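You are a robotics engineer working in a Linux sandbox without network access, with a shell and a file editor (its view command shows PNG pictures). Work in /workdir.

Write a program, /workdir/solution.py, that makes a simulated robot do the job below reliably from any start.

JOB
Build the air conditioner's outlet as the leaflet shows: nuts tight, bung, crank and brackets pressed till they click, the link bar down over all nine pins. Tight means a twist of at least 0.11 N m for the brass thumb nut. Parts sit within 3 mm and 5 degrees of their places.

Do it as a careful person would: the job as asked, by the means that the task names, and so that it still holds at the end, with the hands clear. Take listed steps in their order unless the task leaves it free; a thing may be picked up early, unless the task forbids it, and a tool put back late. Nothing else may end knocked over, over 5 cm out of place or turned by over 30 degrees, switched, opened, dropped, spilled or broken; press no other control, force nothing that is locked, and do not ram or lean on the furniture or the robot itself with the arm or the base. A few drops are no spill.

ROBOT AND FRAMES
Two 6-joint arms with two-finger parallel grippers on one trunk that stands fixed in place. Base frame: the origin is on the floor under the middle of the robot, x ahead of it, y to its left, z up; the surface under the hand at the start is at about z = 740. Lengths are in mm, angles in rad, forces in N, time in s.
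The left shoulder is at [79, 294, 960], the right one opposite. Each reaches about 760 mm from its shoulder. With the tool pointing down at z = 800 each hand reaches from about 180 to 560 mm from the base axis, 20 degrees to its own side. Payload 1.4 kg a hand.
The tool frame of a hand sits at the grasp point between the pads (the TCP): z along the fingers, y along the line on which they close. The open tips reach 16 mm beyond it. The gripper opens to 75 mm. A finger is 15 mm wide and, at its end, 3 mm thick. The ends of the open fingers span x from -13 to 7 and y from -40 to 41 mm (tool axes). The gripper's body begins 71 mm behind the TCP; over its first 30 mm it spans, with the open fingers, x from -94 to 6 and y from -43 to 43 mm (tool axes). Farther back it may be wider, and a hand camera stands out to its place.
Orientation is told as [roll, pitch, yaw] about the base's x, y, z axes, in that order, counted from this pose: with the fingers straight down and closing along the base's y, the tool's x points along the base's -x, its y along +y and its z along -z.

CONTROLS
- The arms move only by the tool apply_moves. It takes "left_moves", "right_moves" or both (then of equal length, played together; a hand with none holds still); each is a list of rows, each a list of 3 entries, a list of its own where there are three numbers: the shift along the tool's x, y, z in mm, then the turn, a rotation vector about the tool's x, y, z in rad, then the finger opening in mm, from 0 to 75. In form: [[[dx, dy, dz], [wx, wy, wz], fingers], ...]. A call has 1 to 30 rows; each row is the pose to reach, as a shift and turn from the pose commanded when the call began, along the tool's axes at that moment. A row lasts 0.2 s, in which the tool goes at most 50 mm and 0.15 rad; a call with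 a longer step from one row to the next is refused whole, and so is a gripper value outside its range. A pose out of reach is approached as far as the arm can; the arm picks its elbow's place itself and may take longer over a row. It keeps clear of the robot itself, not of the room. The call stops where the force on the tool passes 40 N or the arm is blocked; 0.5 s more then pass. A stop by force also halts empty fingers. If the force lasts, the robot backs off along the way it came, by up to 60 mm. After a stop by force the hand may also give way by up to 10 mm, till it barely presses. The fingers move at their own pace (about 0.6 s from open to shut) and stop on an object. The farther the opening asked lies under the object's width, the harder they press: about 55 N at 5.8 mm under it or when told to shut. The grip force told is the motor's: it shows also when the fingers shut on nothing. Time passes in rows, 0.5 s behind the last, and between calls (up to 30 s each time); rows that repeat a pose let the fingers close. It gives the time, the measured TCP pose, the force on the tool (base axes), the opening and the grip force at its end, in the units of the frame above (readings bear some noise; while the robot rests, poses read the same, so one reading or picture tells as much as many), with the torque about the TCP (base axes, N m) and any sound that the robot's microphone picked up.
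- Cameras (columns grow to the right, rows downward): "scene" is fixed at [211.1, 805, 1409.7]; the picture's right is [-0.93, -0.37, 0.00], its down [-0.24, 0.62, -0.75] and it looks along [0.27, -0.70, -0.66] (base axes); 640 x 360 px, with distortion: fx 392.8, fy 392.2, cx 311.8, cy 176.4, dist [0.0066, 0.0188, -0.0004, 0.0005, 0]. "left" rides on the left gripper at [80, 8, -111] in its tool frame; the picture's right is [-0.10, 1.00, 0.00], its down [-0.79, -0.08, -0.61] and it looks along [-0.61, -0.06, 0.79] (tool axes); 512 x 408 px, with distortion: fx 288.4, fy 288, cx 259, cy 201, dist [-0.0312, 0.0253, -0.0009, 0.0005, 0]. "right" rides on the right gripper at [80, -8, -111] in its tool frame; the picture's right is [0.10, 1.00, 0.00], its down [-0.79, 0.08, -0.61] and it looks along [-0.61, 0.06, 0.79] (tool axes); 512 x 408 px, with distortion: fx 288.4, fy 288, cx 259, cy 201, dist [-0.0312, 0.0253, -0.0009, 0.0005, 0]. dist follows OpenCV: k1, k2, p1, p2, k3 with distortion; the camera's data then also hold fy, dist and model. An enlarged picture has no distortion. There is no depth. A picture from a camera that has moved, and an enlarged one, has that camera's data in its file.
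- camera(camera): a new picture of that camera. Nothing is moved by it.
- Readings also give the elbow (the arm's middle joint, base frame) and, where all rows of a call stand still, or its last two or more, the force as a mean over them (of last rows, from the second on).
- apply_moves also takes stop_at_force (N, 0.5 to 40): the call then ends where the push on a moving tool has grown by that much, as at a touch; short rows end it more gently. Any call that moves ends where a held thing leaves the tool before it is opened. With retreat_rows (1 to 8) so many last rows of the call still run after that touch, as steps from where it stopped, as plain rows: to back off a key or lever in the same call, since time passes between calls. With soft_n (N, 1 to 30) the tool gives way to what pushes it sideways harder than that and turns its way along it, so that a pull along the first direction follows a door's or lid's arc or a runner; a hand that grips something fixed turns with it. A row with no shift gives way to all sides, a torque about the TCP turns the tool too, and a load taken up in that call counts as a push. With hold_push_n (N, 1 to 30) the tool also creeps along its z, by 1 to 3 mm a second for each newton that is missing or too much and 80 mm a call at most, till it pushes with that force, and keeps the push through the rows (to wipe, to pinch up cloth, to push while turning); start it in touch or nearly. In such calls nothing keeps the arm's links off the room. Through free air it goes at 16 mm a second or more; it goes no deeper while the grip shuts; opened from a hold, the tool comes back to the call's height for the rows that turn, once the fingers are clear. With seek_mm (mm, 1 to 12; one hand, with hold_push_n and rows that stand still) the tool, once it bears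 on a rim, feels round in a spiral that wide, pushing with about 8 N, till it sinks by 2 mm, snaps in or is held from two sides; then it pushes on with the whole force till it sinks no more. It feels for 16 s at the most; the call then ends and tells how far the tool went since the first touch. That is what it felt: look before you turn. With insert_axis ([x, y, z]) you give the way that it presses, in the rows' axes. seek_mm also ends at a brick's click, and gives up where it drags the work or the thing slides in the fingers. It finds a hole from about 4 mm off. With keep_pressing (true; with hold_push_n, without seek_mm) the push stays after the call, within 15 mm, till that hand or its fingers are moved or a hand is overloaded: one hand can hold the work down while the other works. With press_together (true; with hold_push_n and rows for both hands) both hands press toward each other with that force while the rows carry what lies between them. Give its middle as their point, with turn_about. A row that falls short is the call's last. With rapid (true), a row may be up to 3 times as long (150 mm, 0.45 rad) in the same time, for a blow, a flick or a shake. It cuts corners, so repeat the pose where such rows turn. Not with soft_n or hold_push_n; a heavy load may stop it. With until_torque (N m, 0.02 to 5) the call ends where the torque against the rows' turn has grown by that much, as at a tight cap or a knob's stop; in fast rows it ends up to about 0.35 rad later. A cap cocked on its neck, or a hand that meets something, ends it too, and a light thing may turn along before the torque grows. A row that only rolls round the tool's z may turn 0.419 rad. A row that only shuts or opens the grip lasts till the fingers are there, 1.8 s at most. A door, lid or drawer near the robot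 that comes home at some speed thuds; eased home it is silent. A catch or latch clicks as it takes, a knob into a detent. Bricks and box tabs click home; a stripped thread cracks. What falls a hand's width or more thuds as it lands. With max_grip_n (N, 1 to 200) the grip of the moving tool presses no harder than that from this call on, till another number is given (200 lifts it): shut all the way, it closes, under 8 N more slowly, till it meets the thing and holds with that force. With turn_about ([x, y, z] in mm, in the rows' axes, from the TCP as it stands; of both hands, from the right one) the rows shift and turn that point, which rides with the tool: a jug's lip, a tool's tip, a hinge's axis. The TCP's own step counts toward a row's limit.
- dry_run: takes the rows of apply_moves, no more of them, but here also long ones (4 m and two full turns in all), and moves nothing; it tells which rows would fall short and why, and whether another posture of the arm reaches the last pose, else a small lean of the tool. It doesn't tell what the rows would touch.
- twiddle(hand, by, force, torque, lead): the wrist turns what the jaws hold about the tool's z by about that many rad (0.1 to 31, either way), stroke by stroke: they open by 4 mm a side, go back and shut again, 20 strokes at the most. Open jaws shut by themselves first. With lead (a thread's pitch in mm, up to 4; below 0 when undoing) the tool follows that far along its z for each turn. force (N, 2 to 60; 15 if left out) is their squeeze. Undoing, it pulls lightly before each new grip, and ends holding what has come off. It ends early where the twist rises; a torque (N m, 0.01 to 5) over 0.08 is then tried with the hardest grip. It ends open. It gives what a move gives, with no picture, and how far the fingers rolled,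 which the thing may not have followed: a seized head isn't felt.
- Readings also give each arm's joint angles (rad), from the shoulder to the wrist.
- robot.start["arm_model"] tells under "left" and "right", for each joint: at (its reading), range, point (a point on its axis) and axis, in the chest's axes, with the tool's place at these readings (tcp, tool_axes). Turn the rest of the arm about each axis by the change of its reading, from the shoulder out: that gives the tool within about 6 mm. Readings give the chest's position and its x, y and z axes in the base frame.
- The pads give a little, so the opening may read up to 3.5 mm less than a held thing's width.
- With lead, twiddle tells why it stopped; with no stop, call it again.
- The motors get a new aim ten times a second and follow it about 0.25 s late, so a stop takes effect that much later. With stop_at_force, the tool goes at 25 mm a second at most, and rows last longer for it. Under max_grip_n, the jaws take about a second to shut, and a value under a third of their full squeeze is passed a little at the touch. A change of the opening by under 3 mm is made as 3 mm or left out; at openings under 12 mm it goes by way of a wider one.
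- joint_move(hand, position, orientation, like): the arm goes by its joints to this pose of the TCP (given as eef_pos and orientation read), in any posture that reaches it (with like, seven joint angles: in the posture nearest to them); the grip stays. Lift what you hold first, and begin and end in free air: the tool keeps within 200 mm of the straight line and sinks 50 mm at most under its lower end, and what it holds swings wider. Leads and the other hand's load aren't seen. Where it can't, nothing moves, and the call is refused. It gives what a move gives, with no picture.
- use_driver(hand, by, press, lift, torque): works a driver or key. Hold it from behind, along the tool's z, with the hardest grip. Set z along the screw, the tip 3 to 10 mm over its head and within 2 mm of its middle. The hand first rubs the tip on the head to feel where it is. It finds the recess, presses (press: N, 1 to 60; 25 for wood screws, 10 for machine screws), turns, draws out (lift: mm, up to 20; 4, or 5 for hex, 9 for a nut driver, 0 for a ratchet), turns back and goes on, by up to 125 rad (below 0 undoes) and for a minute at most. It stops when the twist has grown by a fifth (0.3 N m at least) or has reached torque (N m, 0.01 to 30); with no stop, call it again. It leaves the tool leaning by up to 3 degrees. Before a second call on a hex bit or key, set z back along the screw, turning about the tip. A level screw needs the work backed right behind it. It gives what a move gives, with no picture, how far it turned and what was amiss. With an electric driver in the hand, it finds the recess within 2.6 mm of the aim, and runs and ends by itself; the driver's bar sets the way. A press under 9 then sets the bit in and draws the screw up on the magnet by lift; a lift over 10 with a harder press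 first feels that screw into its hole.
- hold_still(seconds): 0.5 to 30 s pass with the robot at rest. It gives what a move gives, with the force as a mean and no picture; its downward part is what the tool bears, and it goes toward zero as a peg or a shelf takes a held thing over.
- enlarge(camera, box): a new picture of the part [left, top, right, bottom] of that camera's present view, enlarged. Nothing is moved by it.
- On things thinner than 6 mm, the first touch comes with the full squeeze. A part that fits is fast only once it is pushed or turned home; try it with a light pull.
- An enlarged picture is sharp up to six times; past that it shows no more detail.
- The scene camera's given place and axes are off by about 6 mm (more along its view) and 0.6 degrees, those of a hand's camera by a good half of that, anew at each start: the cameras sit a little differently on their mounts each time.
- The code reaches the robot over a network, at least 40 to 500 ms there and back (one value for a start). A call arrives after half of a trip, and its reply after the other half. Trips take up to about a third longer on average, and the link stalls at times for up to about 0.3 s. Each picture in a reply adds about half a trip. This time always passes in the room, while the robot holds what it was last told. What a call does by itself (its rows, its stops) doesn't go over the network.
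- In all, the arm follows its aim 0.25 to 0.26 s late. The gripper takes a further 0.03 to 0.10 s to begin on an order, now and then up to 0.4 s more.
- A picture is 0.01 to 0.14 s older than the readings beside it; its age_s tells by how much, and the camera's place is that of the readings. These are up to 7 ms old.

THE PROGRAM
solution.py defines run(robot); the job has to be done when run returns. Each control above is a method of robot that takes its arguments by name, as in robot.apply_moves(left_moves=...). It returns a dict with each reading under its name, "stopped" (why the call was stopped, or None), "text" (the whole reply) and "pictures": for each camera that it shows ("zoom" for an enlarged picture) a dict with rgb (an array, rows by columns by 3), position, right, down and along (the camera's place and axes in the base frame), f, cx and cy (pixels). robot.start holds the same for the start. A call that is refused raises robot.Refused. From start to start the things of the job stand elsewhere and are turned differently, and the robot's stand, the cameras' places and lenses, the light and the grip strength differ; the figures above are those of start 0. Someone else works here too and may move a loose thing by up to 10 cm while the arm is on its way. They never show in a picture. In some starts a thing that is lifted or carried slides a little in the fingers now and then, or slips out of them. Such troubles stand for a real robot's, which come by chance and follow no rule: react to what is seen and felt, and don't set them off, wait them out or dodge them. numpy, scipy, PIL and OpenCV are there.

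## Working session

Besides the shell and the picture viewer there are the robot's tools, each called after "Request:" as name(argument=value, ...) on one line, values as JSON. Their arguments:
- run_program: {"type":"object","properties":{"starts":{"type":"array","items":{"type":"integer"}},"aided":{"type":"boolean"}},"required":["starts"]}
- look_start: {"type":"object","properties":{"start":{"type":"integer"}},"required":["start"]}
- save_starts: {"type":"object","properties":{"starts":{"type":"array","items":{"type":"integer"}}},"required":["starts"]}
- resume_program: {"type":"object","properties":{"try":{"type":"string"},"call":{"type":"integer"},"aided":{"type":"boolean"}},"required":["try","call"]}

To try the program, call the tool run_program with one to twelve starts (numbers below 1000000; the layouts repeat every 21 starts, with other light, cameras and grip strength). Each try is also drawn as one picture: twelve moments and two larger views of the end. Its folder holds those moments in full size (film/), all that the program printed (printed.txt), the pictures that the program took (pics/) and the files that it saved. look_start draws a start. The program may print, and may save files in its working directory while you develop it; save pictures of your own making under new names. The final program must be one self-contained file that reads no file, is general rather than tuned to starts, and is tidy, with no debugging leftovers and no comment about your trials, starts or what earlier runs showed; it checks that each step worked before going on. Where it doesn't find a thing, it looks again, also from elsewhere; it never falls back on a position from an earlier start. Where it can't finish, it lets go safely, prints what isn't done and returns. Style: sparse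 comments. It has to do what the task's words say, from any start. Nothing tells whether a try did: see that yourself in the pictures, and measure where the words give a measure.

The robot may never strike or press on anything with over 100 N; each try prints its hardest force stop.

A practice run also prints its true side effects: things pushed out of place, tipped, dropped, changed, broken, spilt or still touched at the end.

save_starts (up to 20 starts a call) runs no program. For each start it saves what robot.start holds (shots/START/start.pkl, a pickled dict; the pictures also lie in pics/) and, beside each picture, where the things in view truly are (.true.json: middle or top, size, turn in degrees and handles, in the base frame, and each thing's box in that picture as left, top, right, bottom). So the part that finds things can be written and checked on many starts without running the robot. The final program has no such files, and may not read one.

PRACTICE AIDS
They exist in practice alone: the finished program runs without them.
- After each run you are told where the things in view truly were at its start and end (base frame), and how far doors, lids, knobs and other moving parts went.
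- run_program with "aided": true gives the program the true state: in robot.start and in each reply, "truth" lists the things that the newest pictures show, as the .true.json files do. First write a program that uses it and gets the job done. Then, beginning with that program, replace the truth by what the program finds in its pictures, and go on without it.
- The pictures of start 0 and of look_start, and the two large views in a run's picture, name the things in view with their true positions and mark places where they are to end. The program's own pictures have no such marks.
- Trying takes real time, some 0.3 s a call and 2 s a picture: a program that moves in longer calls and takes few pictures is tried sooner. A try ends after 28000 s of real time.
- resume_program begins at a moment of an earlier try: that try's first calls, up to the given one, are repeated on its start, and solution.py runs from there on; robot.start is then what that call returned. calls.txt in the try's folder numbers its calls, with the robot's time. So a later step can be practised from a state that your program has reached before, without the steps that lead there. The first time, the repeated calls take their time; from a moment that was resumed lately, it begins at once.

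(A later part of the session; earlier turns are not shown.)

View /workdir/v/a.png

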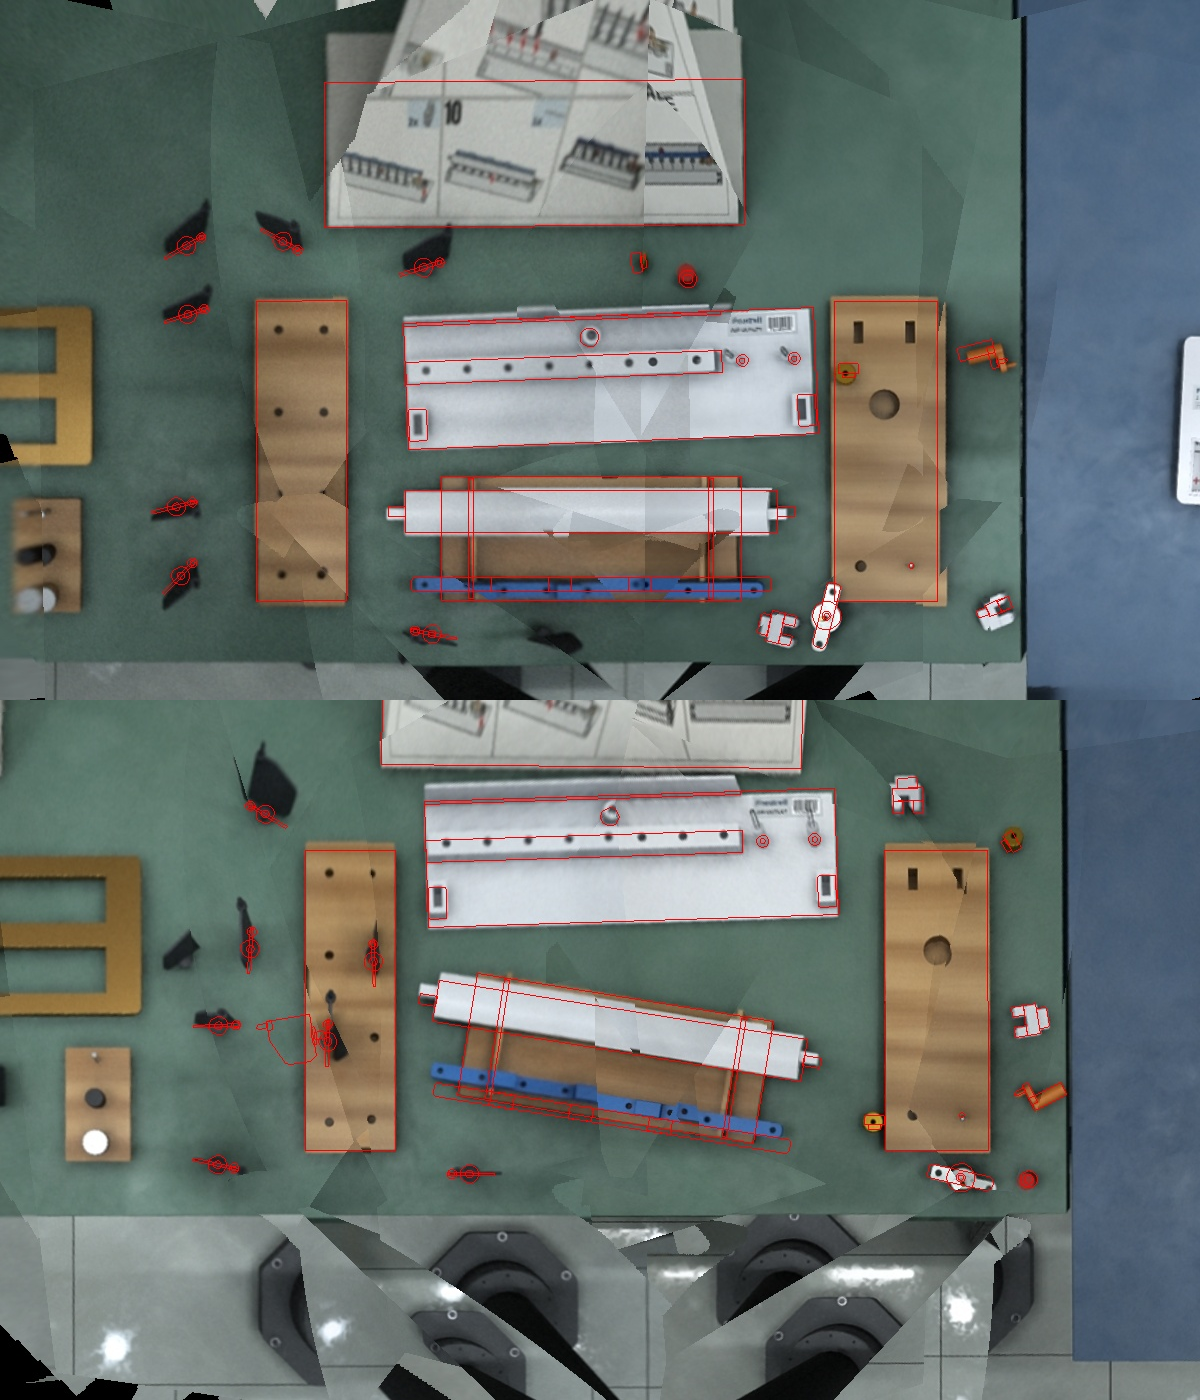

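```bash
cd /workdir && ls && wc -l src/*.py
```

```text
build.sh
cal.py
cal1.pkl
cal2.py
cal3.py
cal4.py
cover.py
dev.py
finger.pkl
m_base.py
m_base2.py
m_finger.py
m_finger2.py
m_more.py
m_more2.py
m_more3.py
m_parts.py
mont.py
obs.pkl
off.py
pics
runs
shots
solution.py
src
start0
t_belief.py
t_col.py
t_prior.py
t_prior2.py
t_prior3.py
t_scene.py
truth.py
v
  100 src/arm.py
  180 src/belief.py
  153 src/kin.py
  161 src/parts.py
  269 src/scene.py
  292 src/see.py
   29 src/x0.py
   24 src/x1.py
   18 src/x10.py
   17 src/x2.py
   37 src/x3.py
   17 src/x4.py
   24 src/x5.py
   15 src/x6.py
   24 src/x7.py
   22 src/x8.py
   41 src/x9.py
   46 src/xl.py
   73 src/xs.py
 1542 total
```

```bash
cd /workdir && cat src/kin.py src/see.py
```

```text
import copy
import math
import numpy as np
import cv2
from scipy.spatial.transform import Rotation

DEG = math.pi / 180
TABLE = 740.0
MM_DEG = np.array([1, 1, 1, DEG, DEG, DEG])
UP = np.array([0.0, 0.0, 1.0])
SIDE = {'left': 1.0, 'right': -1.0}


# ---------------------------------------------------------------- poses

def vec(*a):
    return np.array(a, float)


def unit(v):
    return v / max(np.linalg.norm(v), 1e-12)


def wrap(a, period=2 * math.pi):
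    return (a + period / 2) % period - period / 2


def pose(p=(0, 0, 0), R=None):
    T = np.eye(4)
    T[:3, 3] = p
    if R is not None:
        T[:3, :3] = R
    return T


def shift(x=0.0, y=0.0, z=0.0):
    return pose((x, y, z))


def rot_x(a):
    c, s = math.cos(a), math.sin(a)
    return np.array([[1, 0, 0, 0], [0, c, -s, 0], [0, s, c, 0], [0, 0, 0, 1.0]])


def rot_y(a):
    c, s = math.cos(a), math.sin(a)
    return np.array([[c, 0, s, 0], [0, 1, 0, 0], [-s, 0, c, 0], [0, 0, 0, 1.0]])


def rot_z(a):
    c, s = math.cos(a), math.sin(a)
    return np.array([[c, -s, 0, 0], [s, c, 0, 0], [0, 0, 1, 0], [0, 0, 0, 1.0]])


def inv(T):
    return pose(-T[:3, :3].T @ T[:3, 3], T[:3, :3].T)


def apply(T, pts):
    return np.asarray(pts, float) @ T[:3, :3].T + T[:3, 3]


def exp(x):
    return pose(x[:3], cv2.Rodrigues(np.array(x[3:6], float))[0])


def log(T):
    return np.concatenate([T[:3, 3], Rotation.from_matrix(T[:3, :3]).as_rotvec()])


def gap(A, B):
    d = log(inv(A) @ B)
    return np.linalg.norm(d[:3]), np.linalg.norm(d[3:])


def heading(T):
    return math.atan2(T[1, 0], T[0, 0])


def raised(T, dz):
    return shift(z=dz) @ T


DOWN = rot_y(math.pi)


# ---------------------------------------------------------------- kinematics

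Q_LOW = vec(-2.58, -1.536, 0.24, -1.536, -1.536, -2.059)
Q_HIGH = vec(2.58, 2.059, 3.054, 1.536, 1.536, 2.059)
UPPER, FORE, BEND = 264.0, math.hypot(245, 60), math.atan2(60, 245)


def root(hand):
    return vec(60, 300 * SIDE[hand], 960)


def frames(hand, q):
    a = pose(root(hand)) @ rot_z(q[0])
    b = a @ shift(x=20) @ rot_y(q[1])
    c = b @ shift(z=UPPER) @ rot_y(q[2])
    d = c @ shift(-60, 0, 245) @ rot_y(q[3])
    e = d @ shift(z=74) @ rot_x(q[4])
    f = e @ rot_z(q[5])
    return a, b, c, d, e, f, f @ shift(44, 0, 166.3)


def forward(hand, q):
    return frames(hand, q)[-1]


def joints(hand, T, stretch=False):
    """Joint angles that give the tool pose T; where it is too far, None or the stretched arm."""
    w = T[:3, 3] - 166.3 * T[:3, 2] - 44 * T[:3, 0] - root(hand)
    q1 = math.atan2(w[1], w[0])
    R = (rot_z(-q1) @ T)[:3, :3]
    q5 = -math.asin(min(1, max(-1, R[1, 2])))
    pitch = math.atan2(R[0, 2], R[2, 2]) % (2 * math.pi)
    r = math.hypot(w[0], w[1]) - 20 - 74 * math.sin(pitch)
    z = w[2] - 74 * math.cos(pitch)
    c = (r * r + z * z - UPPER ** 2 - FORE ** 2) / (2 * UPPER * FORE)
    if abs(c) > 1 and not stretch:
        return None
    e = math.acos(min(max(c, -1), 1))
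    q2 = math.atan2(r, z) - math.atan2(FORE * math.sin(e), UPPER + FORE * math.cos(e))
    W = (rot_x(-q5) @ rot_y(-pitch))[:3, :3] @ R
    return vec(q1, q2, e + BEND, pitch - q2 - e - BEND, q5, math.atan2(W[1, 0], W[0, 0]))


def slack(hand, T):
    """How far (rad) the pose is from the nearest joint limit or the stretched arm."""
    q = joints(hand, T)
    if q is None:
        return -1.0
    room = np.minimum(q - Q_LOW, Q_HIGH - q)
    room[2] = 0.5 * (room[2] - 0.2)
    return float(room.min())


def read_joints(hand, reply):
    a = reply[hand + '_joint angles']
    s = -SIDE[hand]
    return vec(s * a[0], a[1], a[3], a[4], s * (a[5] - math.pi / 2), s * a[6])


def read_pose(hand, reply):
    R = Rotation.from_euler('xyz', reply[hand + '_orientation']).as_matrix()
    return pose(reply[hand + '_eef_pos'], R) @ DOWN


def camera_pose(picture):
    axes = np.array([picture['right'], picture['down'], picture['along']]).T
    return pose(picture['position'], Rotation.from_matrix(axes).as_matrix())


# ---------------------------------------------------------------- pictures and edge models

class View:
    """An undistorted picture; T is where its camera is thought to be."""

    def __init__(self, picture, T):
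        img = np.ascontiguousarray(picture['rgb'])
        self.f = vec(picture['f'], picture.get('fy', picture['f']))
        self.c = vec(picture['cx'], picture['cy']) - 0.5
        if picture.get('dist') is not None:
            K = np.array([[self.f[0], 0, self.c[0]], [0, self.f[1], self.c[1]], [0, 0, 1]])
            mx, my = cv2.initUndistortRectifyMap(K, np.array(picture['dist'], float), None, K,
                                                 img.shape[1::-1], cv2.CV_32FC1)
            img = cv2.remap(img, mx, my, cv2.INTER_CUBIC, borderMode=cv2.BORDER_REPLICATE)
        self.raw = img
        self.img = cv2.GaussianBlur(img.astype(np.float32), (0, 0), 0.8)
        self.h, self.w = img.shape[:2]
        self.T = T
        self.blocked = np.zeros((self.h, self.w), bool)
        self.colours = self.load = self._grain = None

    def grain(self):
        """The edges' directions as doubled angles, nearly regardless of their contrast."""
        if self._grain is None:
            gx, gy = (cv2.Sobel(self.img, cv2.CV_32F, *d, scale=1 / 8) for d in ((1, 0), (0, 1)))
            xx, yy, xy = (gx * gx).mean(2), (gy * gy).mean(2), (gx * gy).mean(2)
            self._grain = np.dstack([xx - yy, 2 * xy]) / (xx + yy + 9)[..., None]
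        return self._grain * ~self.blocked[..., None]

    def window(self, middle, half, size):
        """The geometry of a square cut from the picture and scaled to size, and its pixels here."""
        cut, scale = copy.copy(self), size / (2 * half)
        cut.f, cut.c, cut.w, cut.h = self.f * scale, (self.c - middle + half) * scale, size, size
        return cut, np.stack(np.meshgrid(*[np.arange(size)] * 2), -1) / scale + middle - half

    def pixels(self, local):
        return local[..., :2] / np.maximum(local[..., 2:], 1.0) * self.f + self.c

    def project(self, pts):
        return self.pixels(apply(inv(self.T), pts))

    def on_plane(self, uv, z):
        d = (np.asarray(uv, float) - self.c) / self.f
        d = np.concatenate([d, np.ones(d.shape[:-1] + (1,))], -1) @ self.T[:3, :3].T
        return self.T[:3, 3] + d * ((z - self.T[2, 3]) / np.minimum(d[..., 2:], -0.02))

    def free(self, uv, margin=2):
        ok = ((uv > margin) & (uv < vec(self.w, self.h) - 1 - margin)).all(-1)
        i = np.where(ok[..., None], uv + 0.5, 0).astype(int)
        return ok & ~self.blocked[i[..., 1], i[..., 0]]


def sample(img, uv):
    uv = uv.astype(np.float32)
    return cv2.remap(img, uv[..., 0], uv[..., 1], cv2.INTER_LINEAR, borderMode=cv2.BORDER_REPLICATE)


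def circle(r, n=24, at=(0, 0)):
    a = np.arange(n) * 2 * math.pi / n
    return np.stack([np.cos(a), np.sin(a)], 1) * r + at


def oblong(x0, x1, y0, y1, r=0.0):
    if r == 0:
        return np.array([[x1, y1], [x0, y1], [x0, y0], [x1, y0]], float)
    mids = [(x1 - r, y1 - r), (x0 + r, y1 - r), (x0 + r, y0 + r), (x1 - r, y0 + r)]
    a = np.arange(5) * math.pi / 8
    return np.concatenate([np.stack([np.cos(a + k * math.pi / 2), np.sin(a + k * math.pi / 2)], 1) * r + m
                           for k, m in enumerate(mids)])


def level(outline, z):
    return np.column_stack([outline, np.full(len(outline), float(z))])


def slab(outline, z0, z1):
    return [level(outline, z0), level(outline, z1)]


def block(x0, x1, y0, y1, z0, z1, r=0.0):
    return slab(oblong(x0, x1, y0, y1, r), z0, z1)


def turned(profile, at=(0, 0), n=24):
    return [level(circle(r, n, at), z) for r, z in profile]


def rod(r, z0, z1, at=(0, 0)):
    return turned([(r, z0), (r, z1)], at)


def moved(T, rings):
    return [apply(T, r) for r in rings]


class Shape:
    """Convex solids, each a stack of rings, and the rims of holes in them."""

    def __init__(self, solids, holes=(), step=2.0):
        self.solids = solids
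        self.hulls = []
        edges = []
        for rings in solids:
            rings = np.array(rings)
            nxt = np.roll(rings, -1, 1)
            side = np.cross(nxt[1:] - rings[:-1], rings[1:] - nxt[:-1])
            side /= np.linalg.norm(side, axis=2, keepdims=True) + 1e-12
            top = unit(np.cross(rings[-1], nxt[-1]).sum(0))
            foot = -unit(np.cross(rings[0], nxt[0]).sum(0))
            n = rings.shape[1]
            faces = np.concatenate([np.tile(foot, (1, n, 1)), side, np.tile(top, (1, n, 1))])
            normals = np.vstack([side.reshape(-1, 3), top, foot])
            self.hulls.append((normals, (rings.reshape(-1, 3) @ normals.T).max(0)))
            for a, b, n1, n2 in ((rings, nxt, faces[:-1], faces[1:]),
                                 (rings[:-1], rings[1:], side, np.roll(side, 1, 1))):
                e = np.concatenate([a, b, n1, n2], 2).reshape(-1, 12)
                edges.append(np.column_stack([e, np.zeros(len(e))]))
        for rim in holes:
            nxt = np.roll(rim, -1, 0)
            n = np.tile(unit(np.cross(rim, nxt).sum(0)), (len(rim), 1))
            edges.append(np.column_stack([rim, nxt, n, n, np.ones(len(rim))]))
        self.edges = E = np.vstack(edges)
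        length = np.linalg.norm(E[:, 3:6] - E[:, :3], axis=1)
        count = np.where(length > 0.15, np.ceil(length / step), 0).astype(int)
        self.of = k = np.repeat(np.arange(len(E)), count)
        self.at = (np.arange(len(k)) - np.repeat(np.cumsum(count) - count, count) + 0.5) / count[k]
        self.tangent = (E[k, 3:6] - E[k, :3]) / length[k, None]
        self.points = E[k, :3] + self.at[:, None] * (E[k, 3:6] - E[k, :3])
        self.length = length[k] / count[k]
        self.n1, self.n2, self.rim = E[k, 6:9], E[k, 9:12], E[k, 12] > 0
        self.crease = (self.n1 * self.n2).sum(1) < 0.85
        self.corners = np.vstack([np.vstack(r) for r in solids])

    def keep(self, which):
        for name in ('of', 'at', 'tangent', 'points', 'length', 'n1', 'n2', 'rim', 'crease'):
            setattr(self, name, getattr(self, name)[which])

    def hides(self, pts, eye, skin=0.12):
        hidden = np.zeros(len(pts), bool)
        for normals, offsets in self.hulls:
            a = pts @ normals.T - offsets + skin
            b = eye @ normals.T - offsets + skin
            t = a / np.where(np.abs(a - b) < 1e-9, 1e-9, a - b)
            enter = np.where(a > 0, np.where(b > 0, 2, t), 0).max(1)
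            leave = np.where((b > 0) & (a <= 0), t, 1).min(1)
            hidden |= enter < leave
        return hidden

    def seen(self, eye, outline=False):
        """The edge points that show from eye."""
        ray = eye - self.points
        f1, f2 = (self.n1 * ray).sum(1) > 0, (self.n2 * ray).sum(1) > 0
        k = np.flatnonzero((f1 != f2) | (f1 & (self.rim | (self.crease & (not outline)))))
        out = (self.n1[k] + self.n2[k]) * 0.15
        return k[~self.hides(self.points[k] + out, eye)], f1 != f2


def disc(r):
    return cv2.getStructuringElement(cv2.MORPH_ELLIPSE, (2 * int(r) + 1,) * 2)


def silhouette(solids, view, T, grow=0, floor=-1e9):
    m = np.zeros((view.h, view.w), np.uint8)
    C = inv(view.T)
    for rings in solids:
        local = apply(C, np.maximum(apply(T, np.vstack(rings)), (-1e9, -1e9, floor)))
        if local[:, 2].min() > 10:
            uv = np.clip(view.pixels(local), -8000, 8000)
            cv2.fillConvexPoly(m, cv2.convexHull(np.round(uv * 16).astype(np.int32)), 1, shift=4)
    return (cv2.dilate(m, disc(grow)) if grow else m) > 0


def edge_points(shape, view, T, outline=False, screens=()):
    """Visible edge points with their pixels and outward normals in the picture."""
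    C = inv(view.T) @ T
    eye = inv(C)[:3, 3]
    k, contour = shape.seen(eye, outline)
    P = apply(C, shape.points[k])
    uv = view.pixels(P)
    keep = view.free(uv) & (P[:, 2] > 30)
    for other, To in screens:
        if keep.any():
            keep[keep] = ~other.hides(apply(inv(To) @ T, shape.points[k[keep]]),
                                      apply(inv(To), view.T[:3, 3]), -0.6)
    k, P, uv = k[keep], P[keep], uv[keep]
    t = view.pixels(P + 0.1 * shape.tangent[k] @ C[:3, :3].T) - uv
    size = np.linalg.norm(t, axis=1) + 1e-9
    n = np.stack([t[:, 1], -t[:, 0]], 1) / size[:, None]
    out = np.where(shape.rim[k, None], np.cross(shape.tangent[k], shape.n1[k]), shape.n1[k] + shape.n2[k])
    n *= np.where(((view.pixels(P + 0.1 * out @ C[:3, :3].T) - uv) * n).sum(1) < 0, -1, 1)[:, None]
    return k, uv, n, size * 10 * shape.length[k], contour[k]


def edge_search(img, uv, n, reach, sign):
    """Offset along n to the likeliest edge, and its strength; sign > 0 asks for darker inside."""
    s = np.arange(-math.ceil(reach) - 2, math.ceil(reach) + 3.0)
    t = np.stack([-n[:, 1], n[:, 0]], 1)
    line = uv[:, None] + s[None, :, None] * n[:, None]
    prof = sum(sample(img, line + d * t[:, None]) for d in (-1.2, 0, 1.2)).reshape(len(uv), len(s), -1) / 3
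    g = (prof[:, 2:] - prof[:, :-2]) / 2
    mag = np.sqrt((g * g).mean(2))
    mag = np.where(g.sum(2) * sign[:, None] < 0, 0, mag)
    mid = mag[:, 1:-1]
    peak = (mid >= mag[:, :-2]) & (mid > mag[:, 2:])
    worth = peak * mid / (mid + 6.0) * np.exp(-0.5 * (s[2:-2] / (0.7 * reach)) ** 2)
    j = worth.argmax(1)
    i = np.arange(len(uv))
    a, b, c = mag[i, j], mag[i, j + 1], mag[i, j + 2]
    return s[j + 2] + np.clip(0.5 * (a - c) / np.minimum(a - 2 * b + c, -1e-6), -0.5, 0.5), b * (worth[i, j] > 0)


class Fit:
    """A pose with its covariance (in the pivot's axes) and the share of edges that agree."""

    def __init__(self, T, cov, score, amount):
        self.T, self.cov, self.score, self.amount = T, cov, score, amount


def fit(shape, views, T0, sigma, pivot=None, reaches=(12, 8, 5, 3, 2), outline=False, dark=0,
        screens=(), start=None):
    """Refines T0 on the pictures' edges; sigma is how far it may be off, in the pivot's axes."""
    P = np.eye(4) if pivot is None else pivot
    sigma = np.asarray(sigma, float)
    prior = np.diag(1 / (sigma * vec(1, 1, 1, DEG, DEG, DEG)) ** 2) if sigma.ndim == 1 else np.linalg.inv(sigma)
    T, H, score, amount = (T0 if start is None else start), prior, 0.0, 0.0
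    pts = apply(inv(P), shape.points)
    for reach in reaches:
        found = []
        for view in views:
            k, uv, n, length, contour = edge_points(shape, view, T, outline, screens)
            if len(k):
                sign = np.where(shape.rim[k], 1 if dark <= 0 else -1, dark * contour)
                d, g = edge_search(view.img, uv, n, reach, sign)
                found.append((view, k, uv + d[:, None] * n, n, np.minimum(length / 6, 1), g, contour | shape.rim[k]))
        if not found:
            return Fit(T, np.linalg.inv(prior), 0.0, 0.0)
        for spread in (0.6 * reach, 0.4 * reach, 0.25 * reach):
            H, b = prior.copy(), -prior @ log(inv(T0 @ P) @ T @ P)
            agree = amount = 0.0
            for view, k, target, n, share, g, sure in found:
                C = inv(view.T) @ T @ P
                X = apply(C, pts[k])
                r = ((target - view.pixels(X)) * n).sum(1)
                a = n * view.f / X[:, 2:]
                a = np.column_stack([a, -(a * X[:, :2]).sum(1) / X[:, 2]]) @ C[:3, :3]
                J = np.column_stack([a, np.cross(pts[k], a)])
                w = share * g * g / (g * g + 9) / (1 + (r / spread) ** 2) ** 2 / max(spread, 0.7) ** 2
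                H += J.T @ (J * w[:, None])
                b += J.T @ (w * r)
                agree += (share * sure * (np.abs(r) < 1.5) * (g > 1.5)).sum()
                amount += (share * sure).sum()
            T = T @ P @ exp(np.linalg.solve(H, b)) @ inv(P)
            score = agree / max(amount, 1e-6)
    return Fit(T, np.linalg.inv(H), score, amount)


def locate(shape, view, T, cov, pivot, **how):
    """Like fit, but first slides the model over the picture as far as cov allows."""
    k, uv, n, length, contour = edge_points(shape, view, T, how.get('outline', False), how.get('screens', ()))
    if len(k) < 8:
        return Fit(T, cov, 0.0, 0.0)
    C = inv(view.T) @ T @ pivot
    pts = apply(inv(pivot), shape.points[k])
    nudges = np.diag(0.01 * MM_DEG)
    A = np.stack([(view.pixels(apply(C @ exp(d), pts)) - uv) / d.sum() for d in nudges], 2)
    mean = A.mean(0)
    spread = mean @ cov @ mean.T + np.eye(2)
    rest = math.sqrt(np.einsum('pik,kl,pil->p', A - mean, cov, A - mean).mean())
    reach = min(max(2.0 * rest + 2.5, 4.0), 22.0)
    starts = [T]
    far = int(min(3.5 * math.sqrt(np.linalg.eigvalsh(spread)[1]), 200))
    if far > 5:
        grain = np.pad(cv2.GaussianBlur(view.grain(), (0, 0), min(1 + 0.6 * rest, 6)), ((far, far), (far, far), (0, 0)))
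        corner = np.round(uv).astype(int)
        angle = np.column_stack([n[:, 0] ** 2 - n[:, 1] ** 2, 2 * n[:, 0] * n[:, 1]])
        weight = length * np.where(contour | shape.rim[k], 1, 0.4)
        lo = corner.min(0)
        stencil = np.zeros(tuple(np.ptp(corner, axis=0)[::-1] + 1) + (2,), np.float32)
        np.add.at(stencil, tuple((corner - lo).T[::-1]), angle * (weight / weight.sum())[:, None])
        window = grain[lo[1]:lo[1] + len(stencil) + 2 * far, lo[0]:lo[0] + stencil.shape[1] + 2 * far]
        worth = cv2.matchTemplate(np.ascontiguousarray(window, np.float32), stencil, cv2.TM_CCORR)
        d = np.stack(np.meshgrid(*[np.arange(-far, far + 1.0)] * 2), -1)
        worth *= np.exp(-np.einsum('abi,ij,abj->ab', d, np.linalg.inv(spread), d) / 40).astype(np.float32)
        peaks = np.argwhere((worth == cv2.dilate(worth, disc(4))) & (worth >= 0.6 * worth.max()))
        peaks = sorted(map(tuple, peaks), key=lambda p: -worth[p])[:4]
        gain = cov @ mean.T @ np.linalg.inv(spread)
        starts = [T @ pivot @ exp(gain @ d[p]) @ inv(pivot) for p in peaks] or starts
    reaches = [r for r in (22, 15, 10, 7, 4.5) if r < 0.8 * reach]
    fits = [fit(shape, [view], T, cov, pivot, [reach] + reaches + [3, 2], start=s, **how) for s in starts]
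    return max(fits, key=lambda f: f.score * f.amount ** 0.3)
```

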